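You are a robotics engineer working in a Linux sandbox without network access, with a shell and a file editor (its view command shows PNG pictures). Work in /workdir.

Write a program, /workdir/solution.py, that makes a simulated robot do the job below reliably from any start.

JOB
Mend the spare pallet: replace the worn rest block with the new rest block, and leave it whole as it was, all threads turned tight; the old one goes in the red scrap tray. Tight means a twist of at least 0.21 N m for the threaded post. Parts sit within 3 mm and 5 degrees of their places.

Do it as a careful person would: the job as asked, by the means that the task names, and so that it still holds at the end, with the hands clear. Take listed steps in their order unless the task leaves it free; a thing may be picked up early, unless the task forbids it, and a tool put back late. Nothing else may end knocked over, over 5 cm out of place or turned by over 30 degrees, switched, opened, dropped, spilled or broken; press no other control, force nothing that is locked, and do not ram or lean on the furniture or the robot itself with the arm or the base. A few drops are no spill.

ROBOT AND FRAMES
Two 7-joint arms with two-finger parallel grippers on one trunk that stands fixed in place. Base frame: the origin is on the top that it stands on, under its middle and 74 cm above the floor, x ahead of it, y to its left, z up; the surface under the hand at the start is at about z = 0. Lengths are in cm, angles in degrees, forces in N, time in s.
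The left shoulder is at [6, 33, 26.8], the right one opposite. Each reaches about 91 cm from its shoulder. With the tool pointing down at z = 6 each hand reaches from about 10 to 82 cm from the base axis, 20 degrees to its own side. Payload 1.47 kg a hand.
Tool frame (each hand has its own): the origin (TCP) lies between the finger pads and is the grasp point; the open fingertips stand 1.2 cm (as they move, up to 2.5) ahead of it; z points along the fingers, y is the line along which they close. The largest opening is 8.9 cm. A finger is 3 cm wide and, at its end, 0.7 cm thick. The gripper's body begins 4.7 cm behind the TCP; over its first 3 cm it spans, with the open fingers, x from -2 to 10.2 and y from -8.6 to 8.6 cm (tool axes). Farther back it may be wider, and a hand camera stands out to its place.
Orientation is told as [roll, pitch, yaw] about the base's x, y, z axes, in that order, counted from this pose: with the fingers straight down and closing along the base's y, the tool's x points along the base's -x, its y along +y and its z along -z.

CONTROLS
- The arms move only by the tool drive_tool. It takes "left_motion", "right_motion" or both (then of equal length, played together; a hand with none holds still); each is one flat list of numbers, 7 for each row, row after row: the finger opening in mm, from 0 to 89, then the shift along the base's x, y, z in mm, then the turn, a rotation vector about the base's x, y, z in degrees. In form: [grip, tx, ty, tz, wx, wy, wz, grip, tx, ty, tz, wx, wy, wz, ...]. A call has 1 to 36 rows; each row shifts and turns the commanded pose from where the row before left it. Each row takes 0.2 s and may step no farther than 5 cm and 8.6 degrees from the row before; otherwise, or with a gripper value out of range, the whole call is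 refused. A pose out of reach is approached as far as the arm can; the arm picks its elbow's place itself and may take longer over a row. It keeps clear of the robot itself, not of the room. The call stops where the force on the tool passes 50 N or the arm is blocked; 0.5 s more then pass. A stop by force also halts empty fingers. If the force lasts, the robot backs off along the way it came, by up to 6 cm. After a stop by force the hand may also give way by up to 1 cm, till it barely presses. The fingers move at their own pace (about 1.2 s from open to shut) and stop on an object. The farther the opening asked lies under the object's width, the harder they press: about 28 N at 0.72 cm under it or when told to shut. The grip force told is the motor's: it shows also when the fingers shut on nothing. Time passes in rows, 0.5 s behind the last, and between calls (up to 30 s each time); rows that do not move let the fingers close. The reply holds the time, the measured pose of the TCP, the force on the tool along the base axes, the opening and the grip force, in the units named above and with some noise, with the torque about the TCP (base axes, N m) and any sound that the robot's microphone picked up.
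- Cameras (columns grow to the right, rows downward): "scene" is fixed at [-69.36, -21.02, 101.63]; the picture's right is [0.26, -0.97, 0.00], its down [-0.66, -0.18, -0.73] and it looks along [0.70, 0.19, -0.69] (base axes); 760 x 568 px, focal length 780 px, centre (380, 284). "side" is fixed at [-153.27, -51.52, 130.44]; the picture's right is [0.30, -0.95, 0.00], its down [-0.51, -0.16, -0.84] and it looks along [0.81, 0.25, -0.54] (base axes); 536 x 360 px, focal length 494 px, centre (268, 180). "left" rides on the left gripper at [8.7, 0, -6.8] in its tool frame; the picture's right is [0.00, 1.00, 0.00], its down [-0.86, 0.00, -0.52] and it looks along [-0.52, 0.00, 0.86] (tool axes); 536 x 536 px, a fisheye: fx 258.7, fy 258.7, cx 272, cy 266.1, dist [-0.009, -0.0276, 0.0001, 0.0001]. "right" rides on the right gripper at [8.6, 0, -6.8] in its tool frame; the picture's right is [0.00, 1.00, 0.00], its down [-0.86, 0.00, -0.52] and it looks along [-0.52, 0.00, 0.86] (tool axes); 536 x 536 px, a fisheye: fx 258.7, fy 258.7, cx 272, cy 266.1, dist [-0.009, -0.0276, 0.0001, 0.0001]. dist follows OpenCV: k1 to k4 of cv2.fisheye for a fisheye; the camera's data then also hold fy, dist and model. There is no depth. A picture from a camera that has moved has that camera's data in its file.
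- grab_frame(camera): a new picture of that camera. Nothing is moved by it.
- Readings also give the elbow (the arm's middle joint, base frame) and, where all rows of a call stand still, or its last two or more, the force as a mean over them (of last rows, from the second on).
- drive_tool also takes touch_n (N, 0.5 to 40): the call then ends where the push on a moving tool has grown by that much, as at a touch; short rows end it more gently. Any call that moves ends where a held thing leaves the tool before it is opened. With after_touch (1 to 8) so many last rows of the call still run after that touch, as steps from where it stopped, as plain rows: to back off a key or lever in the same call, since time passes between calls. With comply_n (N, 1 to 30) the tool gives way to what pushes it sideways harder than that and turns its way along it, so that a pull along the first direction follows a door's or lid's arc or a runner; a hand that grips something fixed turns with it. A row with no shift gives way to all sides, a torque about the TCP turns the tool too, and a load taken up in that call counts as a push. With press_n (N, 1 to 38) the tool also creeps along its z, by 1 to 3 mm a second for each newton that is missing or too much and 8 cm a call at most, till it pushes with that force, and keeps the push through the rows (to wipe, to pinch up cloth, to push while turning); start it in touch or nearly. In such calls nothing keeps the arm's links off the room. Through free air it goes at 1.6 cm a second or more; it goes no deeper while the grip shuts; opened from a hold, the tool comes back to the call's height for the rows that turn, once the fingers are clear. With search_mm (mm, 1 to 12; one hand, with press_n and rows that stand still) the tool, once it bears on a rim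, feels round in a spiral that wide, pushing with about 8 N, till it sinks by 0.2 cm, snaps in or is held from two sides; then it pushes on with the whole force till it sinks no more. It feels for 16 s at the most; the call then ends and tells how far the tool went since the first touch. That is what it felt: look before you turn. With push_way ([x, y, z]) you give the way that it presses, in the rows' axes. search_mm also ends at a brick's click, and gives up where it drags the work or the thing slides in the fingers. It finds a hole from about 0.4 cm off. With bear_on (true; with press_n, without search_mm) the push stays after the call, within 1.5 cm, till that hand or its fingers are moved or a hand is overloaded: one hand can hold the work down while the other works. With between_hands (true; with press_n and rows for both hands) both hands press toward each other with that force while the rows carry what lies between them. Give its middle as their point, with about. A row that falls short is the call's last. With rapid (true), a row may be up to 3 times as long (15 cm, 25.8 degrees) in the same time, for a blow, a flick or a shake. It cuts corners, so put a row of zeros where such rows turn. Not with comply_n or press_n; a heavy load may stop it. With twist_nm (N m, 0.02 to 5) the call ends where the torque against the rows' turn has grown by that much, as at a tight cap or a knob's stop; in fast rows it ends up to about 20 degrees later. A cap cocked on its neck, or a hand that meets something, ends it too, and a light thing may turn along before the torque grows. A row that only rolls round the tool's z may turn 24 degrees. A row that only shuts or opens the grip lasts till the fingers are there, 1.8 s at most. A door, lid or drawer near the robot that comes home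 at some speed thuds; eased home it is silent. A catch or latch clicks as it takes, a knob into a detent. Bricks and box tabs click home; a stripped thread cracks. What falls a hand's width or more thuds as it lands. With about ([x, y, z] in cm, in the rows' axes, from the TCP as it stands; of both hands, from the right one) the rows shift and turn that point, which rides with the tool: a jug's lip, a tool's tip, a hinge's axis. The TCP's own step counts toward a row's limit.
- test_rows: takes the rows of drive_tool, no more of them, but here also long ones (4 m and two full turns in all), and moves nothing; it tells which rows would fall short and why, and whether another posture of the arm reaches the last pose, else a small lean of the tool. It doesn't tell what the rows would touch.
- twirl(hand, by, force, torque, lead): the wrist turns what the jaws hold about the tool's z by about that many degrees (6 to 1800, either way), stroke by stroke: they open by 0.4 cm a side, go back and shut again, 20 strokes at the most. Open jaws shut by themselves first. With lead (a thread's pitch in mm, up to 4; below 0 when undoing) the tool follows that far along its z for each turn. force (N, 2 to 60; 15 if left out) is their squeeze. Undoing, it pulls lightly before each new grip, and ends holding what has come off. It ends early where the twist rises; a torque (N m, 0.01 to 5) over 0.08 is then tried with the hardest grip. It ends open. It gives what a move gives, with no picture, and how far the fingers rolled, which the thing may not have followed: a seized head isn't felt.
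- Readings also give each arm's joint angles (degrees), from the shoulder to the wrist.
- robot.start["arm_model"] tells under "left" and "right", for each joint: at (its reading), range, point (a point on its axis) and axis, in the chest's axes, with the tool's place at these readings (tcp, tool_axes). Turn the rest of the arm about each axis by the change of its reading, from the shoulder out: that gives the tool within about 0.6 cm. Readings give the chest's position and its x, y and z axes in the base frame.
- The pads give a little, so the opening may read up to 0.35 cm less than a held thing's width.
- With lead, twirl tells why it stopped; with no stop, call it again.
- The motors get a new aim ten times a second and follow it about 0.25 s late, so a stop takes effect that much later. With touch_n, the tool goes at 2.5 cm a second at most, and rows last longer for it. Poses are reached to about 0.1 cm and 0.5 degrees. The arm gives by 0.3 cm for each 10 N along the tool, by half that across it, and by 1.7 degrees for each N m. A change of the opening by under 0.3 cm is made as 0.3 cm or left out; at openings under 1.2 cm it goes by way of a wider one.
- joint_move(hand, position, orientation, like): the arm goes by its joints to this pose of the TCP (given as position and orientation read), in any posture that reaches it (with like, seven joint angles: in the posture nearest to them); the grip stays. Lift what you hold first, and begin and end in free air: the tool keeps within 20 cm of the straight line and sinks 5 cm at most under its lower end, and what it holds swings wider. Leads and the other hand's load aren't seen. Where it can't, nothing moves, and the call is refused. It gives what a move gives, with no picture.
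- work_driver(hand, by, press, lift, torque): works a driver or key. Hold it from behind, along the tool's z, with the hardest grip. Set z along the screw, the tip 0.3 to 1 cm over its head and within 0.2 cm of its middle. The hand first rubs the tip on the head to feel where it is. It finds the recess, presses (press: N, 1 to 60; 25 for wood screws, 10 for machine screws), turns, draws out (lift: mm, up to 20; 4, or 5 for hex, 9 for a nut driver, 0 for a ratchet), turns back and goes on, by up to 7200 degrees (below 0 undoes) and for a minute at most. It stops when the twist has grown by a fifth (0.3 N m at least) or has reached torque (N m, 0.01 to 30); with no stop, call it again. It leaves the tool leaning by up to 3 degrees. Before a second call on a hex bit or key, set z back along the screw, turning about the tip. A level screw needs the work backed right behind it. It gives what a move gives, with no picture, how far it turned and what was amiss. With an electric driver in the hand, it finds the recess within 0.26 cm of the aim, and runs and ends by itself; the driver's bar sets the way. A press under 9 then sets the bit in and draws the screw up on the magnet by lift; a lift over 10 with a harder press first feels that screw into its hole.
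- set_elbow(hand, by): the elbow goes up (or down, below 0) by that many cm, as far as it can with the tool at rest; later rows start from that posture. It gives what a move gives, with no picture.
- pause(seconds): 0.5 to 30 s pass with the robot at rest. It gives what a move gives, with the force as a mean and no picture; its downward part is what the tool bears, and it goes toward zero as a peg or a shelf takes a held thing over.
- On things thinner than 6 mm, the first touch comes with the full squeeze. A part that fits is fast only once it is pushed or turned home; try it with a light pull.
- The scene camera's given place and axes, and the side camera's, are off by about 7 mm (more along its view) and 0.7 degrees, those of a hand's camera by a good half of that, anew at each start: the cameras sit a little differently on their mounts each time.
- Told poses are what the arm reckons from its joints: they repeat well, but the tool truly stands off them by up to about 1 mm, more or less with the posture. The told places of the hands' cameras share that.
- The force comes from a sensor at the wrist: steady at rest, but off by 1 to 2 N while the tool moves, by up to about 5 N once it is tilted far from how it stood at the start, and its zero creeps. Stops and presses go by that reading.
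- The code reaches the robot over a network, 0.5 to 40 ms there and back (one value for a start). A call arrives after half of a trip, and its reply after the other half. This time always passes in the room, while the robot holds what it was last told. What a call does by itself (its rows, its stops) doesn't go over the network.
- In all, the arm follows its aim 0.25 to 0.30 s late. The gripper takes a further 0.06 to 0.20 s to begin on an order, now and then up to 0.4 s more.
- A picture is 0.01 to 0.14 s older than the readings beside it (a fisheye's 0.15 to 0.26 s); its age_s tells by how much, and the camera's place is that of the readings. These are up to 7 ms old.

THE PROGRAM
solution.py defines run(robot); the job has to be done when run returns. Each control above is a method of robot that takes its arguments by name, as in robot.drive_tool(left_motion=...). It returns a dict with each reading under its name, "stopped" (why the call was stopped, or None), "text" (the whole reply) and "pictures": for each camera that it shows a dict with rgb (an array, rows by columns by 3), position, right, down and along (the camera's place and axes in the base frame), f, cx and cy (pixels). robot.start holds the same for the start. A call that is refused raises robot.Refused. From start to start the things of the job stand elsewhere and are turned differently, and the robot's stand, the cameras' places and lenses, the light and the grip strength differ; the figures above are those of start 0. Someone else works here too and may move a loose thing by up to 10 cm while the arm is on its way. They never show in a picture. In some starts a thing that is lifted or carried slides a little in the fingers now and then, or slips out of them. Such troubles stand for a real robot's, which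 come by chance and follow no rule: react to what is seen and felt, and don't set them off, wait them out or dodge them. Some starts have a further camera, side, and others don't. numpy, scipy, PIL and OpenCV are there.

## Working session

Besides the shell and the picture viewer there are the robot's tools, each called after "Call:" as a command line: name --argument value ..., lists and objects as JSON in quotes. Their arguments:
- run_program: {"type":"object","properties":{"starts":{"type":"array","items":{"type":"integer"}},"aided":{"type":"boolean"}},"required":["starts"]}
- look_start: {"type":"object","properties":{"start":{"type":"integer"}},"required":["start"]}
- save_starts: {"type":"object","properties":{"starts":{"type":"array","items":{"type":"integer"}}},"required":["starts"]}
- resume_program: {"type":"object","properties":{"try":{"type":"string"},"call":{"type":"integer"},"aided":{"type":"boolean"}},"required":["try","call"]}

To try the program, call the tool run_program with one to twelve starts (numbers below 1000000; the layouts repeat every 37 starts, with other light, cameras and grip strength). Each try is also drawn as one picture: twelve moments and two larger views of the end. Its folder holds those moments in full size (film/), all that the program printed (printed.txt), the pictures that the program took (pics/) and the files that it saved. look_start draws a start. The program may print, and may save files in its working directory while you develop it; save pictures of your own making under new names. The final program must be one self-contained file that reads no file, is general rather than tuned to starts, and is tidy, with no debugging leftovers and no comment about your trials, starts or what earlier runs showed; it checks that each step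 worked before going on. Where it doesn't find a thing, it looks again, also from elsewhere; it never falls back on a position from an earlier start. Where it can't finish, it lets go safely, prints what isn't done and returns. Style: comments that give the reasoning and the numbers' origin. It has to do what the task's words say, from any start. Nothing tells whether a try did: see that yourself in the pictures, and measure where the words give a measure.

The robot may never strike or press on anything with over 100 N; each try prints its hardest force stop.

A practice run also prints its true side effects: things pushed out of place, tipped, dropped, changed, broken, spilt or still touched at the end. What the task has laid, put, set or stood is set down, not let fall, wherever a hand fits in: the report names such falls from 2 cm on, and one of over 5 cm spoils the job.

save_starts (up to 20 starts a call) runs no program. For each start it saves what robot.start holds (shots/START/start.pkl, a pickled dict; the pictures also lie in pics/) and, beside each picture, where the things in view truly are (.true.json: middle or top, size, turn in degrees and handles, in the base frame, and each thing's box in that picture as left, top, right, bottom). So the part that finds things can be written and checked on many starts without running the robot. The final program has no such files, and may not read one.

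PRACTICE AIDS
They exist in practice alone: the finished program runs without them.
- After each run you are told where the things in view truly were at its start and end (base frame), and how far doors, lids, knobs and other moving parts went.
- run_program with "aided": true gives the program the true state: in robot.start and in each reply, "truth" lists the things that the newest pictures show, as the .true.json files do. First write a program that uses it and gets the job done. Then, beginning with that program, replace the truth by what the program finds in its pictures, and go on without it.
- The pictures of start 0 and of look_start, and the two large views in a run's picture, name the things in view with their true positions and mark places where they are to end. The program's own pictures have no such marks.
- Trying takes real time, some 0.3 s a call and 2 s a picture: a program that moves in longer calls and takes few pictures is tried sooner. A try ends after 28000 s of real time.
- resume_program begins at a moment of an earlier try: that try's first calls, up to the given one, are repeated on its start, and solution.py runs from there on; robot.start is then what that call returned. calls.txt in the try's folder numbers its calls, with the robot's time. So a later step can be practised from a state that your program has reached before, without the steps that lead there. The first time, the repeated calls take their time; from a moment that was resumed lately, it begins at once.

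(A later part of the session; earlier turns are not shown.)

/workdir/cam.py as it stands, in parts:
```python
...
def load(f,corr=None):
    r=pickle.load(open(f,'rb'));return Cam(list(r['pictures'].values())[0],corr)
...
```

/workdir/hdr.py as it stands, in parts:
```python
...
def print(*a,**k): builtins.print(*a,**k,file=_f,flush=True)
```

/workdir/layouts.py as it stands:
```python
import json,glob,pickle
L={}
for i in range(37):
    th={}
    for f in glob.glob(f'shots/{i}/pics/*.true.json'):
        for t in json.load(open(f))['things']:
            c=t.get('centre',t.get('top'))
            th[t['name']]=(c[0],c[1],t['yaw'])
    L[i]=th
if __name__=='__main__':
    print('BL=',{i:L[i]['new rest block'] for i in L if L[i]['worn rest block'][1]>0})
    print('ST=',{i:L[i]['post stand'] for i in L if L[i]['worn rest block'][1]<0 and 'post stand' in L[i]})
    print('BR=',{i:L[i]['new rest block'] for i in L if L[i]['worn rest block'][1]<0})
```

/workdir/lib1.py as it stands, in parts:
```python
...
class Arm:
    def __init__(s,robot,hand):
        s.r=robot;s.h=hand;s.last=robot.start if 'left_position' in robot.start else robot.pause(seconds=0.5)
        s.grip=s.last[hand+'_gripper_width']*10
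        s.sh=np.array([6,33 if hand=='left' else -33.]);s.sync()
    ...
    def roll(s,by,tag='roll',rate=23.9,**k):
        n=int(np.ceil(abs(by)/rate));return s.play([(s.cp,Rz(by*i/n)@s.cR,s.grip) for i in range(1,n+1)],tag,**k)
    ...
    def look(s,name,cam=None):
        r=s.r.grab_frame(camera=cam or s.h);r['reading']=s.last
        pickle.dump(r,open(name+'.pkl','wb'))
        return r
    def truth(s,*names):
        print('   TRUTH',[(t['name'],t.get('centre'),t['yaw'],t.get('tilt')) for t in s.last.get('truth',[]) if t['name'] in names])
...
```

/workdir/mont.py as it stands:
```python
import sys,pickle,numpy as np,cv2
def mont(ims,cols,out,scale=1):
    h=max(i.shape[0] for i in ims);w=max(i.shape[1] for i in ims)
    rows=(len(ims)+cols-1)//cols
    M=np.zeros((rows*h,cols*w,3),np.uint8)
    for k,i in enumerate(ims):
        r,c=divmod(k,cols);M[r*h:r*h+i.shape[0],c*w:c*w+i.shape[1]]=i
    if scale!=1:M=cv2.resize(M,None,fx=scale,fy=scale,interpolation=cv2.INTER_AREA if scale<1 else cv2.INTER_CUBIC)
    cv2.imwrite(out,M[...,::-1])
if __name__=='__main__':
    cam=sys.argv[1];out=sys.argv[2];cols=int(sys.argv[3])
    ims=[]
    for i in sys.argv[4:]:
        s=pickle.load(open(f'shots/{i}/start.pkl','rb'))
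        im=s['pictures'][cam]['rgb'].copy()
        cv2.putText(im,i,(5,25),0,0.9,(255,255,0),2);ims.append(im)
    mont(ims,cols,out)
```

View /workdir/v/a.png

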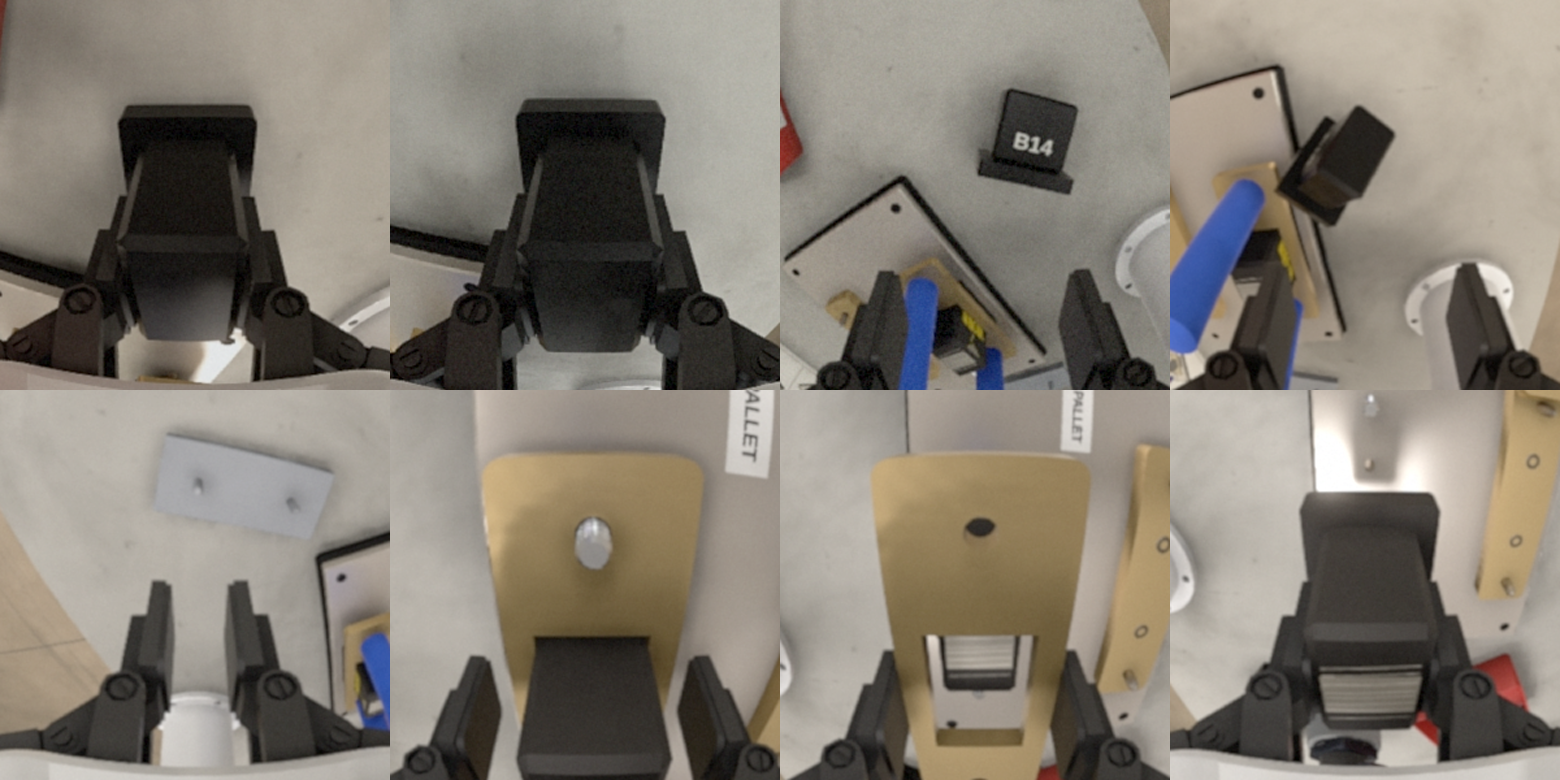

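```bash
mkdir -p /workdir/src && cd /workdir && cat > src/a_head.py <<'E'
"""Mend the spare pallet: swap its worn rest block for the new one.

The leaflet gives the build: the block sits on two dowels, the keeper plate goes
over the block and two studs, and two posts screw onto the studs. So the arm on
the pallet's side takes off posts and keeper, stands them on bare table, sets the
worn block down in the tray, and builds the pallet up again round the new block.

Everything is found in the pictures, anew before each grip and each fit. Lengths
are in cm, angles in degrees, forces in N; poses are 4 x 4 matrices in the base
frame. The sizes of the parts are measured ones.
"""
import itertools

import cv2
import numpy as np
from scipy import ndimage
from scipy.optimize import least_squares
from scipy.spatial.transform import Rotation

X, Y, UP = np.eye(3)


class Trouble(Exception):
    """A step did not work; it may be tried again after a fresh look."""


class GiveUp(Exception):
    """The job cannot be finished."""


# ---------------------------------------------------------------- geometry

def turn(axis, degrees):
    return Rotation.from_rotvec(np.asarray(axis) * degrees, degrees=True).as_matrix()


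def frame(position=(0, 0, 0), axes=None):
    pose = np.eye(4)
    pose[:3, 3] = position
    if axes is not None:
        pose[:3, :3] = axes
    return pose


def level(position, yaw):
    return frame(position, turn(UP, yaw))


def nudge(six):
    """The pose for a shift and a rotation vector."""
    return frame(six[:3], turn(six[3:], 1))


def shifted(pose, by):
    return frame(by) @ pose


def spun(pose, rotation, about=None):
    """The pose turned about a point, by default its own origin."""
    about = pose[:3, 3] if about is None else about
    return frame(about, rotation) @ frame(-about) @ pose


def placed(pose, points):
    return np.asarray(points) @ pose[:3, :3].T + pose[:3, 3]


def inverse(pose):
    return frame(-pose[:3, 3] @ pose[:3, :3], pose[:3, :3].T)


def turn_between(first, second):
    return Rotation.from_matrix(second[:3, :3] @ first[:3, :3].T).as_rotvec(degrees=True)


def norm(vectors):
    return np.linalg.norm(vectors, axis=-1)


def unit(vectors):
    return vectors / (norm(vectors)[..., None] + 1e-12)


def wrap(degrees):
    return (degrees + 180) % 360 - 180


def bearing(vector):
    return np.degrees(np.arctan2(vector[1], vector[0]))


def heading(degrees):
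    return turn(UP, degrees)[:, 0]


def tilt(pose):
    return np.degrees(np.arccos(np.clip(pose[2, 2], -1, 1)))


def gap(first, second):
    """The level distance between two poses."""
    return norm(first[:2, 3] - second[:2, 3])


def lattice(xs, ys, zs):
    return np.stack(np.meshgrid(xs, ys, zs, indexing="ij"), -1)


def square(centre, reach, step, heights):
    offsets = np.arange(-reach, reach + step / 2, step)
    return lattice(centre[0] + offsets, centre[1] + offsets, heights)


def slab(length, width, corner, heights, facets=1):
    """Vertices of an upright prism whose corners are cut off in so many facets."""
    angles = np.radians(np.linspace(0, 90, facets + 1))
    quarter = [length / 2 - corner, width / 2 - corner] + corner * np.c_[np.cos(angles), np.sin(angles)]
    return np.array([(x * sx, y * sy, z) for x, y in quarter
                     for sx in (1, -1) for sy in (1, -1) for z in heights])


# ---------------------------------------------------------------- the things

class Shape:
    """A thing as convex pieces of one colour. Its origin is the middle of its
    underside, its x runs along its length; all are alike after half a turn."""

    def __init__(self, colour, *pieces):
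        self.colour, self.pieces = colour, pieces
        self.vertices = np.vstack(pieces)
        self.size = np.ptp(self.vertices, axis=0)
        self.middle = UP * self.size[2] / 2
        self.core = np.vstack([
            piece.mean(0) + lattice(*[(-0.3, 0, 0.3)] * 3).reshape(-1, 3) * np.ptp(piece, axis=0)
            for piece in pieces])


POST = Shape("blue", slab(3.0, 3.0, 1.5, (0, 13.7), 10))
KEEPER = Shape("brass", slab(16.0, 5.4, 0.7, (0, 1.0), 3))
BLOCK = Shape("black", slab(7.2, 5.2, 0.35, (0, 1.2)),
              np.vstack([slab(5.4, 3.4, 0.35, (1.2, 6.25)), slab(4.7, 2.7, 0, (6.6,))]))
TRAY = Shape("red", slab(15.0, 13.0, 1.0, (0, 5.0), 3))

# The pallet's frame is the block's seat on the deck, with x through both studs
# and y toward the brass bar. The four black holes in the deck's corners show
# where it is even when it is stripped.
DECK = 2.4
PALLET_MIDDLE = np.array([0, 5.25, 0])
HOLES = PALLET_MIDDLE + np.array([(x, y, 0) for x in (-13.2, 13.2) for y in (-7.45, 7.45)])
HOLE_RADIUS = 0.5
STUDS = (-6.0, 6.0)
E
cat > src/b_vis.py <<'E'


# ---------------------------------------------------------------- seeing

def ramp(value, zero, one):
    return np.clip((value - zero) / (one - zero), 0, 1)


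def sample(image, pixels):
    """Interpolated values of an image at pixel positions; 0 outside it."""
    flat = np.clip(pixels.reshape(-1, 2), -9, 9999).astype(np.float32)
    count = len(flat)
    grid = np.resize(flat, (count // 1024 + 1, 1024, 2))   # remap limits each side's length
    values = cv2.remap(image, grid, None, cv2.INTER_LINEAR)
    return values.reshape(-1, *image.shape[2:])[:count].reshape(pixels.shape[:-1] + image.shape[2:])


class View:
    """A picture, its camera, and for each colour how well each pixel shows it."""

    def __init__(self, picture, mount=np.zeros(6), tool=None, opening=None):
        self.focal = np.array([picture["f"], picture.get("fy", picture["f"])])
        self.centre = np.array([picture["cx"], picture["cy"]])
        self.dist = picture.get("dist")
        axes = np.array([picture["right"], picture["down"], picture["along"]]).T
        self.told = frame(picture["position"], Rotation.from_matrix(axes).as_matrix())
        self.remount(mount)
        rgb = picture["rgb"].astype(np.float32)
        self.valid = np.ones(rgb.shape[:2], np.float32)
        if tool is not None:
            self.hide_hand(tool, opening)
        # Most of any picture is grey table or wall: dividing by that grey takes
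        # out brightness and colour cast.
        pixels = rgb[self.valid > 0][::7]
        grey = np.median(pixels[(pixels.min(1) > 0.72 * pixels.max(1)) & (pixels.min(1) > 50)], 0)
        self.light = (rgb / grey) ** 2.2          # blur is even-handed only in linear light
        self.tone = cv2.GaussianBlur(rgb / grey, (0, 0), 0.7)
        red, green, blue = np.moveaxis(self.tone, 2, 0)
        self.shows = {
            "blue": ramp((blue - np.maximum(red, green)) / (blue + 0.2), 0.2, 0.35),
            "red": ramp((red - np.maximum(green, blue)) / (red + 0.2), 0.2, 0.35),
            "black": ramp(self.tone.max(2), 0.6, 0.4),
            "brass": ramp((green - blue) / (red + 0.2), 0.08, 0.16) * ramp(red - green, 0, 0.06),
        }

    def remount(self, mount):
        self.pose = self.told @ nudge(mount)
        self.eye = self.pose[:3, 3]

    def project(self, points):
        seen = (points - self.eye) @ self.pose[:3, :3]
        if self.dist is None:
            return self.centre + self.focal * seen[..., :2] / np.maximum(seen[..., 2:], 1e-3)
        angle = np.minimum(np.arctan2(norm(seen[..., :2]), seen[..., 2]), 1.5)
        radius = angle * np.polyval([*self.dist[::-1], 1], angle ** 2)
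        return self.centre + self.focal * unit(seen[..., :2]) * radius[..., None]

    def hide_hand(self, tool, opening):
        """Rule out the fisheye's black rim, the gripper's body and its fingers."""
        height, width = self.valid.shape
        rows, columns = np.mgrid[:height, :width]
        self.valid[np.hypot(columns - width / 2, rows - height / 2) > width / 2 - 6] = 0
        self.valid[int(0.78 * height):] = 0
        inner, tip = opening / 2 - 0.1, fingertip(opening) + 0.15
        pad = lattice((-1.7, 1.7), (inner, inner + 1.3), (tip, -3.0))
        links = lattice((-2.2, 2.2), (inner, inner + 3.2), (-2.0, -4.7))
        for side, piece in itertools.product((1, -1), (pad, links)):
            corners = self.project(placed(tool, piece.reshape(-1, 3) * [1, side, 1]))
            cv2.fillConvexPoly(self.valid, cv2.convexHull(corners.astype(np.int32)), 0)


def fingertip(opening):
    """How far the tips stand ahead of the TCP. They swing on an arc: 1.2 cm when
    wide open, 2.5 cm when shut."""
    return 2.5 - 1.3 * (opening / 8.9) ** 2


def agreement(views, colour, points):
    """For each point, the share of views that show the colour there. Half a view
    is added against it, so that one view alone counts for less than several."""
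    votes = count = 0
    for view in views:
        pixels = view.project(points)
        valid = sample(view.valid, pixels)
        votes, count = votes + valid * sample(view.shows[colour], pixels), count + valid
    return votes / (count + 0.5)


def outline(shape, pose, view):
    """Points of the shape (in its own frame) that make its outline in the view,
    their pixels, and the outward normals in the picture."""
    eye = placed(inverse(pose), view.eye)
    ahead = unit(unit(shape.vertices - eye).mean(0))
    across = np.linalg.svd(ahead[None])[2][1:]

    def flat(points):        # a pinhole picture, in which edges stay straight
        return (points - eye) @ across.T / np.maximum((points - eye) @ ahead, 0.1)[:, None]

    hulls = [piece[cv2.convexHull(flat(piece).astype(np.float32), returnPoints=False).ravel()]
             for piece in shape.pieces]
    points, beside = [], []
    for hull in hulls:
        edges = np.roll(hull, -1, 0) - hull
        along = np.r_[0, np.cumsum(norm(edges))]
        marks = np.linspace(0, along[-1], 70, endpoint=False) + 0.1
        index = np.minimum(np.searchsorted(along, marks) - 1, len(hull) - 1)
        on_edge = hull[index] + unit(edges[index]) * (marks - along[index])[:, None]
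        outward = unit(np.cross(edges[index], on_edge - eye))
        outward *= np.sign(np.sum(outward * (on_edge - hull.mean(0)), 1))[:, None]
        bare = np.ones(len(marks), bool)
        for other in hulls:
            if other is not hull:
                ring = flat(other).astype(np.float32)
                bare &= [cv2.pointPolygonTest(ring, tuple(map(float, spot)), False) < 0
                         for spot in flat(on_edge + 0.15 * outward)]
        points.append(on_edge[bare])
        beside.append(np.stack([unit(edges[index]), outward], 1)[bare])
    points, beside = np.vstack(points), np.vstack(beside)
    pixels = view.project(placed(pose, points))
    along, outward = np.moveaxis(view.project(placed(pose, points[:, None] + 0.01 * beside)), 1, 0) - pixels
    normals = unit(along[:, ::-1] * [1, -1])
    normals *= np.sign(np.sum(normals * outward, 1))[:, None]
    keep = sample(view.valid, pixels[:, None] + normals[:, None] * [[-3], [3]]).min(1) > 0.9
    return points[keep], pixels[keep], normals[keep]


def match(shape, pose, views, band=2.5):
    """0 to 1: the share of the outline with the colour just inside and not just outside."""
    steps = []
    for view in views:
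        _, pixels, normals = outline(shape, pose, view)
        inside, outside = sample(view.shows[shape.colour], pixels + normals * [[[-band]], [[band]]])
        steps.append(inside - outside)
    steps = np.concatenate(steps)
    return steps.sum() / max(len(steps), 30)


def edges_near(shape, pose, view, window):
    """Pair outline points with the colour's edges within the window (cm)."""
    points, pixels, normals = outline(shape, pose, view)
    reach = int(window * view.focal[0] / norm(placed(pose, shape.middle) - view.eye)) + 2
    offsets = np.arange(-reach - 3, reach + 4)
    line = pixels[:, None] + normals[:, None] * offsets[:, None]
    shown = sample(view.shows[shape.colour], line)
    step = ndimage.correlate1d(shown, np.array([1, 1, 1, 0, -1, -1, -1]) / 3, mode="nearest")
    step *= ndimage.minimum_filter1d(sample(view.valid, line), 5)
    best = np.argmax(step * (1 - 0.4 * np.abs(offsets) / reach), 1)
    good = step[np.arange(len(best)), best] > 0.5
    points, normals, pixels = points[good], normals[good], line[np.arange(len(best)), best][good]
    # To a fraction of a pixel: the light across the edge is a blend of the light
    # on its two sides, and the inner share adds up to the edge's place.
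    offsets = np.arange(-2.75, 3, 0.5)
    for _ in range(2):
        light = sample(view.light, pixels[:, None] + normals[:, None] * offsets[:, None])
        inner, outer = light[:, :2].mean(1, keepdims=True), light[:, -2:].mean(1, keepdims=True)
        share = np.sum((light - outer) * (inner - outer), 2) / (norm(inner - outer) ** 2 + 1e-6)
        pixels = pixels + normals * np.clip(share.sum(1) * 0.5 - 3, -1.5, 1.5)[:, None]
    return points, pixels, normals


FLAT, STANDING, LOOSE = [0, 1, 5], [0, 1, 2, 5], [0, 1, 2, 3, 4, 5]   # what a fit may change


def fit(shape, pose, views, free, window=0.8):
    """Move the pose until the shape's outline lies on the edges in all views."""
    for reach in (window, window, window / 2, window / 4, 0.1, 0.1):
        pairs = [(view, *edges_near(shape, pose, view, reach)) for view in views]

        def moved(change):
            six = np.zeros(6)
            six[free] = change
            return shifted(spun(pose, turn(six[3:], 1), placed(pose, shape.middle)), six[:3])

        def misses(change):       # the last term holds still what the views leave open
            trial = moved(change)
            return np.concatenate(
                [np.sum((view.project(placed(trial, points)) - pixels) * normals, 1)
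                 for view, points, pixels, normals in pairs]
                + [change * np.array([1, 1, 1, 0.1, 0.1, 0.1])[free]])

        pose = moved(least_squares(misses, np.zeros(len(free)), loss="cauchy",
                                   f_scale=0.3 + 3 * reach, max_nfev=8).x)
    return pose


def lying_ways(shape):
    """The turns in which the shape can come to rest, upright first."""
    if shape is POST:
        ways = [(np.eye(3), [0]), (turn(Y, 90), range(0, 180, 10))]
    elif shape is BLOCK:          # on a side it rests on flange and top, 10 degrees past level
        ways = [(np.eye(3), range(0, 180, 15))]
        ways += [(turn(axis, 100), range(0, 360, 20)) for axis in (X, Y)]
        ways += [(turn(X, 180), range(0, 180, 20))]
    else:
        ways = [(np.eye(3), range(0, 180, 10))]
    return [turn(UP, yaw) @ way for way, yaws in ways for yaw in yaws]


def search(shape, views, centre, reach, taken=()):
    """The best fitting pose of the shape within reach of a point, or None.

    Where all views show the shape's colour, there may be something of that
    colour. Each such clump is tried with the shape in each way it can lie. Taken
    are (pose, size) boxes known to hold something else."""
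    step = 0.8
    grid = square(centre, reach, step, np.arange(0.5, shape.size[2] + 5, step))
    filled = agreement(views, shape.colour, grid) > 0.68
    for pose, size in taken:
        filled &= box_distance(pose, size, grid) > 0.5
    labels, count = ndimage.label(filled)
    sizes = np.bincount(labels.ravel(), minlength=count + 1)[1:]
    found = []
    for label in np.argsort(-sizes)[:4]:
        if sizes[label] * step ** 3 < 0.1 * shape.size.prod():
            break
        middle = grid[labels == label + 1].mean(0)
        poses = []
        for axes in lying_ways(shape):
            rest = -((shape.vertices - shape.middle) @ axes[2]).min()
            for height in {rest, max(rest, middle[2])}:
                poses.append(frame([*middle[:2], height], axes) @ frame(-shape.middle))
        poses.sort(key=lambda pose: -match(shape, pose, views, 5))
        found += [fit(shape, pose, views, LOOSE, 1.6) for pose in poses[:3]]
    found = [(match(shape, pose, views), pose) for pose in found]
    score, pose = max(found, key=lambda pair: pair[0], default=(0, None))
    return pose if score > 0.55 else None


def box_distance(pose, size, points):
    """Distance of points from a box that stands on the pose's origin."""
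    beyond = np.abs(placed(inverse(pose), points) - UP * size[2] / 2) - np.asarray(size) / 2
    return norm(np.maximum(beyond, 0)) + np.minimum(beyond.max(-1), 0)


def guess_seat(views):
    """The point midway between two blue uprights 12 cm apart, or None."""
    grid = lattice(np.arange(0, 70, 0.75), np.arange(-65, 65, 0.75), np.linspace(6, 17.5, 6))
    # The views are not calibrated yet, which blurs a post by about 1 cm.
    blue = ndimage.maximum_filter(agreement(views, "blue", grid).mean(2), 2)
    spots = grid[:, :, 0][blue > 0.2] * [1, 1, 0]
    blue = blue[blue > 0.2]
    best = np.argsort(-blue)[:400]
    spots, blue = spots[best], blue[best]
    paired = np.abs(norm(spots[:, None] - spots) - 12) < 1
    if not paired.any():
        return None
    first, second = np.unravel_index(np.argmax(paired * np.outer(blue, blue)), paired.shape)
    return (spots[first] + spots[second]) / 2


def hole_map(view, grid, step):
    """How well each point of a level grid looks like the middle of a corner hole."""
    pixels = view.project(grid)
    image = sample(view.tone, pixels).mean(-1)
    half = int(round(0.8 / step))
    disc = np.hypot(*np.mgrid[-half:half + 1, -half:half + 1]) * step > HOLE_RADIUS
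    template = cv2.GaussianBlur(disc.astype(np.float32), (0, 0), 0.07 / step)
    score = np.pad(cv2.matchTemplate(image, template, cv2.TM_CCOEFF_NORMED), half)
    dark = image < 0.6 * ndimage.maximum_filter(image, 2 * half)
    return np.nan_to_num(score) * dark * sample(view.valid, pixels)


def holes_near(pallet, view, reach=0.8):
    """(hole, pixel) for each corner hole that shows about where the pose says."""
    found = []
    angles = np.radians(np.arange(0, 360, 15))
    spokes = np.c_[np.cos(angles), np.sin(angles), 0 * angles]
    radii = np.arange(0.11, 0.9, 0.02)
    for hole, expected in zip(HOLES, placed(pallet, HOLES)):
        grid = square(expected, reach + 0.8, 0.05, [DECK])[:, :, 0]
        score = hole_map(view, grid, 0.05)
        if score.max() < 0.75:
            continue
        middle = grid[np.unravel_index(np.argmax(score), score.shape)]
        for _ in range(2):        # the dark length of each spoke gives the rim
            light = sample(view.tone, view.project(middle + spokes[:, None] * radii[:, None])).mean(-1)
            dark, bright = light[:, :4].mean(), light[:, -4:].mean(1, keepdims=True)
            rim = 0.1 + 0.02 * (1 - np.clip((light - dark) / np.maximum(bright - dark, 0.01), 0, 1)).sum(1)
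            middle = middle + 2 * (rim[:, None] * spokes).mean(0)
        if rim.std() < 0.05 and abs(rim.mean() - HOLE_RADIUS) < 0.12:
            found.append((hole, view.project(middle)))
    return found


def search_pallet(views, centre, yaw=None):
    """The pallet's pose from the pattern of its holes, or None. The pattern is
    alike after half a turn: the seat is the side nearer to the given yaw or,
    without one, to the centre."""
    step = 0.1
    grid = square(centre, 34, step, [DECK])[:, :, 0]
    # Each view may be 0.4 cm off before it is calibrated.
    score = np.mean([ramp(ndimage.maximum_filter(hole_map(view, grid, step), 9), 0.6, 0.8)
                     for view in views], 0).astype(np.float32)
    score = cv2.GaussianBlur(score, (0, 0), 2)
    peaks = (score == ndimage.maximum_filter(score, 15)) & (score > 0.3)
    spots = grid[peaks][np.argsort(-score[peaks])[:30]]
    best, pallet = 0, None
    for first, second in itertools.combinations(spots, 2):
        for one, other in itertools.permutations(HOLES, 2):
            if abs(norm(second - first) - norm(other - one)) < 0.8:
                pose = (level((first + second) / 2, bearing(second - first) - bearing(other - one))
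                        @ frame(-(one + other) / 2))
                shown = sample(score, (placed(pose, HOLES) - grid[0, 0])[:, 1::-1] / step)
                side = (-norm(pose[:2, 3] - centre[:2]) / 30 if yaw is None else pose[:3, 0] @ heading(yaw))
                if (shown > 0.2).sum() >= 3 and shown.sum() + 1 + 0.3 * side > best:
                    best, pallet = shown.sum() + 1 + 0.3 * side, pose
    return pallet


def fit_pallet(pallet, views, mount=None):
    """The pallet's pose by its holes, or None if too few of them bear it out.
    A given mount (the camera's error on the hand) is fitted along, in place."""
    seen = [(view, hole, pixel) for view in views for hole, pixel in holes_near(pallet, view)]
    if len({tuple(hole) for _, hole, _ in seen}) < 2:
        return None

    def moved(change):
        return pallet @ level([change[0], change[1], 0], change[2])

    def misses(change):
        if mount is not None:
            for view in views:
                view.remount(change[3:])
        pose = moved(change)
        # The mount is off by about 0.4 cm and 0.4 degrees, a hole by 0.2 pixels.
        return np.concatenate([view.project(placed(pose, hole)) - pixel for view, hole, pixel in seen]
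                              + [change[3:] * 0.2 / 0.4])

    result = least_squares(misses, np.zeros(3) if mount is None else np.r_[0, 0, 0, mount],
                           loss="soft_l1", f_scale=0.3)
    if np.median(np.abs(misses(result.x)[:2 * len(seen)])) > 1.0:
        return None
    if mount is not None:
        mount[:] = result.x[3:]
    return moved(result.x)
E
cat src/a_head.py src/b_vis.py > vis.py
cat > dv.py <<'E'
from vis import *
import pickle,glob,time
from mont import mont
np.set_printoptions(suppress=True,linewidth=200,precision=2)
def toolpose(r,h): return frame(r[h+'_position'],Rotation.from_euler('xyz',r[h+'_orientation'],degrees=True).as_matrix()@np.diag([-1,1,-1.]))
def ld(f,mount=np.zeros(6)):
    r=pickle.load(open(f,'rb'));(h,p),=r['pictures'].items()
    v=View(p,mount,toolpose(r['reading'],h),r['reading'][h+'_gripper_width']) if h in('left','right') else View(p)
    v.rgb=p['rgb'];v.truth={t['name']:t for t in r.get('truth',[])};v.all=r.get('truth',[]);v.tool=toolpose(r['reading'],h) if h in('left','right') else None
    return v
def draw(v,items,s=1):
    im=cv2.resize(v.rgb,None,fx=s,fy=s,interpolation=cv2.INTER_CUBIC).copy()
    e=cv2.morphologyEx(cv2.resize(v.valid,None,fx=s,fy=s,interpolation=cv2.INTER_NEAREST),cv2.MORPH_GRADIENT,np.ones((2,2)));im[e>0]=(255,0,255)
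    for sh,T in items:
        if T is None: continue
        for p in outline(sh,T,v)[1]: cv2.circle(im,tuple(int(round(x)) for x in (p+.5)*s-.5),1,(0,255,0),-1)
    return im
E
cat > t3.py <<'E'
from dv import *
from layouts import L
import json
for i in range(37):
    s=pickle.load(open(f'shots/{i}/start.pkl','rb'));t=time.time()
    vs=[View(p,np.zeros(6),toolpose(s,h),s[h+'_gripper_width']) if h in('left','right') else View(p) for h,p in s['pictures'].items()]
    g=guess_seat(vs);T=np.array(L[i].get('worn rest block',L[i].get('keeper plate'))[:2])
    print(i,len(vs),None if g is None else round(norm(g[:2]-T),1),round(time.time()-t,1),end=' | ')
print()
M={}
for d in sorted(glob.glob('runs/011_*')):
    vs=[ld(f'{d}/c{k}.pkl') for k in range(5)];t=time.time()
    tr=vs[2].truth['worn rest block'];C=np.array(tr['centre'])
    P=search_pallet(vs,C+[1,1,0]);t1=time.time()-t;m=np.zeros(6)
    P=fit_pallet(P,vs,m);P=fit_pallet(P,vs,m);M[d]=(m,P)
    n=[len(holes_near(P,v)) for v in vs]
    ps=[fit(POST,P@frame([x,0,2.2]),vs,[0,1,2]) for x in STUDS]
    print(d[9:],n,m,'seat err',P[:2,3]-C[:2],round(bearing(P[:,0])-tr['yaw'],2),'posts',[placed(inverse(P),p[:3,3]) for p in ps],[round(match(POST,p,vs),2) for p in ps],round(t1,1),round(time.time()-t,1))
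pickle.dump(M,open('M.pkl','wb'))
E
python3 t3.py
```

```text
0 4 1.1 0.2 | 1 4 1.2 0.2 | 2 4 1.3 0.1 | 3 4 1.6 0.2 | 4 4 2.3 0.2 | 5 4 0.5 0.2 | 6 4 1.1 0.2 | 7 4 0.8 0.1 | 8 4 1.0 0.1 | 9 4 0.5 0.2 | 10 4 0.2 0.2 | 11 4 0.1 0.2 | 12 4 0.8 0.2 | 13 4 1.0 0.1 | 14 4 1.5 0.1 | 15 4 0.5 0.1 | 16 4 1.0 0.1 | 17 4 0.5 0.1 | 18 4 1.8 0.2 | 19 4 0.4 0.2 | 20 4 1.6 0.2 | 21 4 0.8 0.2 | 22 4 0.3 0.2 | 23 4 1.3 0.2 | 24 4 1.1 0.2 | 25 4 1.4 0.2 | 26 4 1.6 0.2 | 27 4 1.5 0.2 | 28 4 1.8 0.2 | 29 4 0.5 0.2 | 30 4 1.0 0.1 | 31 4 0.9 0.2 | 32 4 0.7 0.2 | 33 4 0.8 0.2 | 34 4 1.4 0.2 | 35 4 1.0 0.2 | 36 4 0.5 0.1 | 
start10 [4, 3, 4, 3, 3] [ 0.06 -0.11 -0.43  0.17  0.07 -0.23] seat err [0.01 0.07] -0.28 posts [array([-6.02, -0.04,  2.  ]), array([ 6.03, -0.03,  2.  ])] [np.float32(0.97), np.float32(0.87)] 0.4 0.7
start13 [4, 3, 3, 4, 3] [-0.01  0.03  0.64 -0.04 -0.17 -0.43] seat err [0.07 0.01] 0.26 posts [array([-6.05, -0.04,  2.03]), array([ 6.  , -0.02,  2.  ])] [np.float32(0.99), np.float32(0.85)] 0.4 0.6
start14 [4, 3, 3, 4, 3] [-0.17 -0.45  0.06  0.15  0.37  0.25] seat err [-0.01  0.03] 0.03 posts [array([-6. ,  0. ,  2.1]), array([ 6.01, -0.01,  2.05])] [np.float32(0.94), np.float32(0.82)] 0.4 0.7
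start15 [4, 3, 4, 3, 3] [ 0.09  0.06  0.2  -0.31  0.2   0.43] seat err [-0.07  0.14] 0.23 posts [array([-6.  , -0.03,  2.04]), array([ 6.06, -0.05,  1.98])] [np.float32(0.95), np.float32(0.9)] 0.4 0.7
start16 [4, 3, 3, 4, 3] [-0.04 -0.1  -0.49 -0.43 -0.24  0.17] seat err [-0.01  0.04] -0.49 posts [array([-6.  , -0.02,  2.09]), array([6.01, 0.01, 2.07])] [np.float32(0.95), np.float32(0.79)] 0.4 0.6
start20 [4, 3, 3, 4, 3] [ 0.28  0.47 -0.69  0.39 -0.42  0.07] seat err [-0.05  0.03] -0.27 posts [array([-5.93,  0.  ,  2.21]), array([5.98, 0.02, 2.17])] [np.float32(0.93), np.float32(0.81)] 0.4 0.6
start3 [4, 3, 3, 3, 3] [ 0.31 -0.18 -0.18 -0.    0.21  0.02] seat err [-0.08 -0.13] -0.0 posts [array([-6.01, -0.01,  2.09]), array([ 6.01, -0.05,  2.06])] [np.float32(0.95), np.float32(0.83)] 0.4 0.6
start34 [3, 4, 3, 3, 4] [ 0.24  0.14 -0.06 -0.21 -0.15  0.25] seat err [ 0.15 -0.06] -0.16 posts [array([-6.07, -0.  ,  2.06]), array([ 5.97, -0.01,  2.02])] [np.float32(0.96), np.float32(0.88)] 0.4 0.6
start36 [4, 3, 4, 3, 3] [-0.13 -0.5   0.18 -0.24  0.29 -0.86] seat err [-0.02  0.23] 0.6 posts [array([-6.  ,  0.03,  2.12]), array([ 6.01, -0.01,  2.08])] [np.float32(0.9), np.float32(0.8)] 0.4 0.6
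start5 [4, 3, 4, 3, 3] [-0.23 -0.24 -0.25 -0.01  0.25  0.17] seat err [-0.05 -0.02] 0.03 posts [array([-5.96,  0.01,  2.12]), array([6.01, 0.02, 2.09])] [np.float32(0.96), np.float32(0.82)] 0.4 0.6
start7 [4, 3, 3, 4, 3] [ 0.33 -0.08 -0.23 -0.37  0.27  0.18] seat err [0.13 0.02] -0.03 posts [array([-6.07, -0.04,  2.09]), array([ 5.95, -0.08,  2.02])] [np.float32(0.91), np.float32(0.81)] 0.4 0.7
start8 [4, 3, 3, 4, 3] [ 0.01 -0.02 -0.44 -0.38 -0.07 -0.31] seat err [0.01 0.08] -0.14 posts [array([-5.97, -0.01,  2.13]), array([6.  , 0.01, 2.12])] [np.float32(0.94), np.float32(0.85)] 0.4 0.6
```

```bash
cd /workdir; cat > t4.py <<'E'
from dv import *
M=pickle.load(open('M.pkl','rb'));ims=[]
def err(T,t):
    if T is None: return None
    c=placed(T,[0,0,t['size'][2]/2]) if 'centre' in t else T[:3,3]
    return (c-t.get('centre',t.get('top'))).round(2),round(wrap(2*(bearing(T[:,0])-t['yaw']))/2,1),round(tilt(T))
for d,(m,P) in M.items():
    vs=[ld(f'{d}/c{k}.pkl',m) for k in range(5)];t=time.time()
    tr={}
    for v in vs: tr.update(v.truth)
    B=search(BLOCK,vs,P[:3,3],40,[(P@frame(PALLET_MIDDLE-UP*DECK),(31,19.5,10))]);t1=time.time()-t
    Ty=search(TRAY,vs,P[:3,3],50)
    b=ld(f'{d}/b0.pkl',m);tv=ld(f'{d}/tray.pkl',m)
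    print(d[9:],'B',err(B,tr['new rest block']),B is not None and round(match(BLOCK,B,vs),2),'T',err(Ty,tr['scrap tray']),Ty is not None and round(match(TRAY,Ty,vs),2),round(t1,1),round(time.time()-t,1))
    if B is not None:
        B=level([*B[:2,3],0],bearing(B[:,0]));B1=fit(BLOCK,B,[b],FLAT);s=f"    hover {err(B1,b.truth['new rest block'])} {match(BLOCK,B1,[b]):.2f}"
        try:
            g=ld(f'{d}/g0.pkl',m);B2=fit(BLOCK,B1,[g],FLAT);s+=f" grip {err(B2,g.truth['new rest block'])} {match(BLOCK,B2,[g]):.2f} intool {placed(inverse(g.tool),B1[:3,3])} {placed(inverse(g.tool),B2[:3,3])}"
            if len(ims)<6: ims+=[draw(b,[(BLOCK,B1),(TRAY,Ty)],2)[150:950,130:930],draw(g,[(BLOCK,B2)],2)[150:950,130:930]]
        except FileNotFoundError: pass
        print(s)
mont(ims,3,'v/a.png',0.66)
E
python3 t4.py
```

```text
start10 B (array([-0.15,  0.21,  0.18]), np.float64(-1.0), 0) 0.9 T (array([ 0.12, -0.17, -0.26]), np.float64(-0.5), 1) 0.87 2.8 3.4
    hover (array([-0.01,  0.05,  0.  ]), np.float64(-0.3), 0) 0.94 grip (array([0.12, 0.11, 0.  ]), np.float64(-0.0), 0) 0.84 intool [0.08 0.01 5.34] [0.14 0.01 5.34]
start13 B (array([0.06, 0.08, 0.14]), np.float64(0.7), 1) 0.84 T (array([ 0.09,  0.15, -0.01]), np.float64(0.0), 1) 0.99 1.6 2.1
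    hover (array([ 0.05, -0.05,  0.  ]), np.float64(0.6), 0) 0.99 grip (array([ 0.14, -0.03,  0.  ]), np.float64(0.1), 0) 0.96 intool [ 0.09 -0.02  5.26] [0.13 0.04 5.26]
start14 B (array([-0.07, -0.06,  0.04]), np.float64(-0.1), 1) 0.87 T (array([ 0.07, -0.17, -0.17]), np.float64(-0.3), 1) 0.84 2.6 3.2
    hover (array([-0.05, -0.03,  0.  ]), np.float64(-0.0), 0) 0.90
start15 B (array([0.07, 0.12, 0.03]), np.float64(-0.7), 0) 0.82 T (array([-0.12, -0.34, -0.4 ]), np.float64(0.7), 0) 0.94 1.6 2.0
    hover (array([-0.01,  0.18, -0.  ]), np.float64(-0.0), 0) 0.69 grip (array([ 0.09,  0.18, -0.  ]), np.float64(-0.0), 0) 0.02 intool [-0.09  0.03  5.2 ] [-0.09  0.03  5.2 ]
start16 B (array([-0.12, -0.03,  0.06]), np.float64(-0.6), 1) 0.91 T (array([-0.13, -0.36, -0.15]), np.float64(-1.0), 1) 0.95 2.9 3.4
    hover (array([-0.04, -0.02,  0.  ]), np.float64(-0.4), 0) 0.94 grip (array([0.  , 0.01, 0.  ]), np.float64(-0.2), 0) 0.86 intool [-0.05  0.05  5.36] [-0.05  0.    5.36]
start20 B (array([-0.08,  0.13,  0.2 ]), np.float64(-0.1), 0) 0.98 T (array([ 0.09, -0.27, -0.29]), np.float64(0.2), 1) 0.9 2.3 2.8
    hover (array([-0.02,  0.  ,  0.  ]), np.float64(0.1), 0) 0.99 grip (array([ 0.01, -0.02,  0.  ]), np.float64(-0.4), 0) 0.93 intool [ 0.09 -0.01  5.28] [0.04 0.11 5.28]
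start3 B (array([-0.04, -0.01,  0.12]), np.float64(0.3), 1) 0.8 T (array([-0.07, -0.1 , -0.01]), np.float64(-0.5), 1) 0.82 2.3 2.8
    hover (array([-0.12, -0.13,  0.  ]), np.float64(0.1), 0) 0.85 grip (array([-0.12, -0.13,  0.  ]), np.float64(-0.0), 0) 0.89 intool [0.25 0.   5.32] [ 0.25 -0.    5.32]
start34 B (array([0.06, 0.07, 0.2 ]), np.float64(-0.7), 1) 0.86 T (array([ 0.21, -0.11, -0.06]), np.float64(-0.9), 2) 0.94 1.6 2.1
    hover (array([ 0.17, -0.01, -0.  ]), np.float64(-0.5), 0) 0.98 grip (array([ 0.18,  0.13, -0.  ]), np.float64(-2.1), 0) 0.79 intool [-4.54 -2.01  5.22] [-4.53 -2.15  5.22]
start36 B (array([0.21, 0.16, 0.12]), np.float64(1.3), 0) 0.73 T (array([ 0.09, -0.35, -0.46]), np.float64(0.3), 1) 0.91 1.5 2.0
    hover (array([0.03, 0.26, 0.  ]), np.float64(0.9), 0) 0.82 grip (array([0.04, 0.17, 0.  ]), np.float64(0.6), 0) 0.82 intool [-0.24 -0.01  5.17] [-0.21  0.07  5.17]
start5 B (array([-0.07,  0.02,  0.08]), np.float64(-0.1), 1) 0.8 T (array([ 0.2 , -0.29, -0.39]), np.float64(-0.2), 1) 0.91 2.9 3.3
    hover (array([-0.07,  0.  ,  0.  ]), np.float64(-0.3), 0) 1.00 grip (array([-0.12, -0.03,  0.  ]), np.float64(0.2), 0) 0.95 intool [-0.01  0.04  5.23] [0.01 0.1  5.23]
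start7 B (array([0.16, 0.07, 0.13]), np.float64(-0.8), 1) 0.88 T (array([ 0.23, -0.16, -0.06]), np.float64(-0.9), 1) 0.96 1.7 2.2
    hover (array([0.09, 0.03, 0.  ]), np.float64(-0.2), 0) 0.97 grip (array([0.08, 0.1 , 0.  ]), np.float64(-0.2), 0) 0.92 intool [ 0.07 -0.11  5.28] [ 0.08 -0.07  5.28]
start8 B (array([-0.08,  0.14,  0.05]), np.float64(-0.2), 0) 0.88 T (array([-0.01, -0.06, -0.15]), np.float64(0.0), 1) 1.0 2.3 2.8
    hover (array([-0.04,  0.09,  0.  ]), np.float64(-0.1), 0) 1.00 grip (array([-0.04,  0.11,  0.  ]), np.float64(-0.3), 0) 0.85 intool [-0.05  0.02  5.29] [-0.07  0.03  5.29]
```

View /workdir/v/a.png

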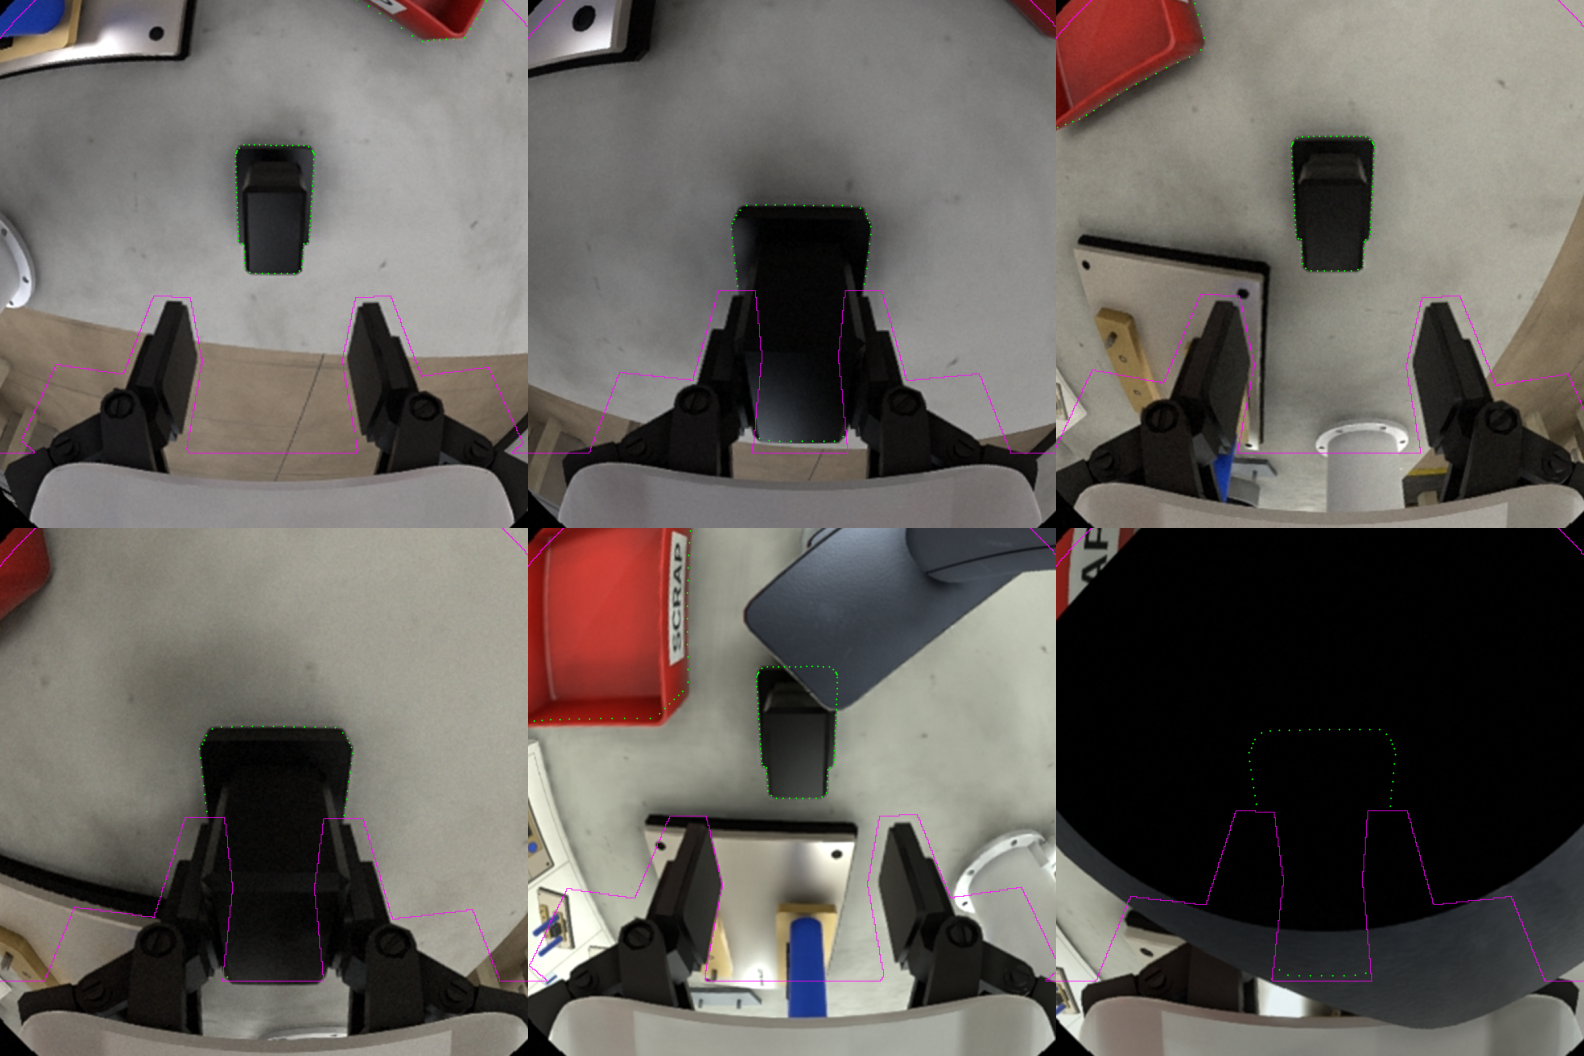

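```bash
cd /workdir; cat > t5.py <<'E'
from dv import *
vs=[]
for i in range(37):
    s=pickle.load(open(f'shots/{i}/start.pkl','rb'))
    for h in ('scene',):
        v=View(s['pictures'][h]);v.shows={'d':ramp(v.tone[...,:2].max(2),0.75,0.6)};v.light=v.tone=None;vs.append(v)
M=pickle.load(open('M.pkl','rb'))
for d,(m,P) in M.items():
    for n in ('c0','c2','c4','stand','tray','b0'):
        try: v=ld(f'{d}/{n}.pkl',m)
        except FileNotFoundError: continue
        v.shows={'d':ramp(v.tone[...,:2].max(2),0.75,0.6)};v.light=v.tone=None;vs.append(v)
g=lattice(np.arange(-24,20,.5),np.arange(-20,20,.5),np.arange(0,62,.5))
a=agreement(vs,'d',g);np.save('mast.npy',a)
ims=[]
for im in (a.max(2),a.max(1).T[::-1],a.max(0).T[::-1]):
    im=cv2.resize((ramp(im,0.5,0.9)*255).astype('uint8'),None,fx=5,fy=5,interpolation=cv2.INTER_NEAREST);ims.append(np.dstack([im]*3))
mont(ims,3,'v/a.png')
for k in range(0,124,3):
    p=g[:,:,k][a[:,:,k]>0.75]
    if len(p): print(k/2,len(p),p.min(0)[:2],p.max(0)[:2],end=' | ')
E
python3 t5.py; python3 - <<'E'
import sys;sys.path.insert(0,'/workdir')
import pickle,cv2,numpy as np
from dv import *
ims=[]
for i in (0,1,2,3,5,7,9,13):
    s=pickle.load(open(f'/workdir/shots/{i}/start.pkl','rb'));v=View(s['pictures']['scene']);u=v.project(np.array([0,0,18.])).astype(int)
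    im=np.pad(s['pictures']['scene']['rgb'],((200,200),(200,200),(0,0)))[u[1]+50:u[1]+350,u[0]+100:u[0]+300];ims.append(im)
mont(ims,8,'/workdir/v/b.png')
E
```

```text
0.0 292 [-5.5 -4. ] [6.5 4.5] | 1.5 291 [-6. -4.] [6.5 4.5] | 3.0 274 [-5.5 -3.5] [6.5 4. ] | 4.5 270 [-4.5 -3.5] [6. 4.] | 6.0 248 [-3.5 -4. ] [5.5 4. ] | 7.5 246 [-5.  -3.5] [6.  3.5] | 9.0 270 [-8.5 -3. ] [7. 3.] | 10.5 220 [-9.  -2.5] [7.  2.5] | 12.0 87 [-7. -2.] [6. 2.] | 13.5 32 [-2.  -1.5] [1. 1.] | 15.0 14 [-2. -1.] [0.5 0.5] | 52.5 5 [-11.5   0. ] [-11.   1.] | 54.0 15 [-13.   -0.5] [-11.   1.] | 55.5 21 [-13.  -1.] [-11.   1.] | 57.0 18 [-13.5  -1. ] [-11.5   1. ] | 58.5 26 [-14.  -1.] [-11.   2.] | 60.0 29 [-14.5  -1. ] [-11.5   2. ] | 61.5 27 [-15.  -1.] [-12.5   5. ] | 
```

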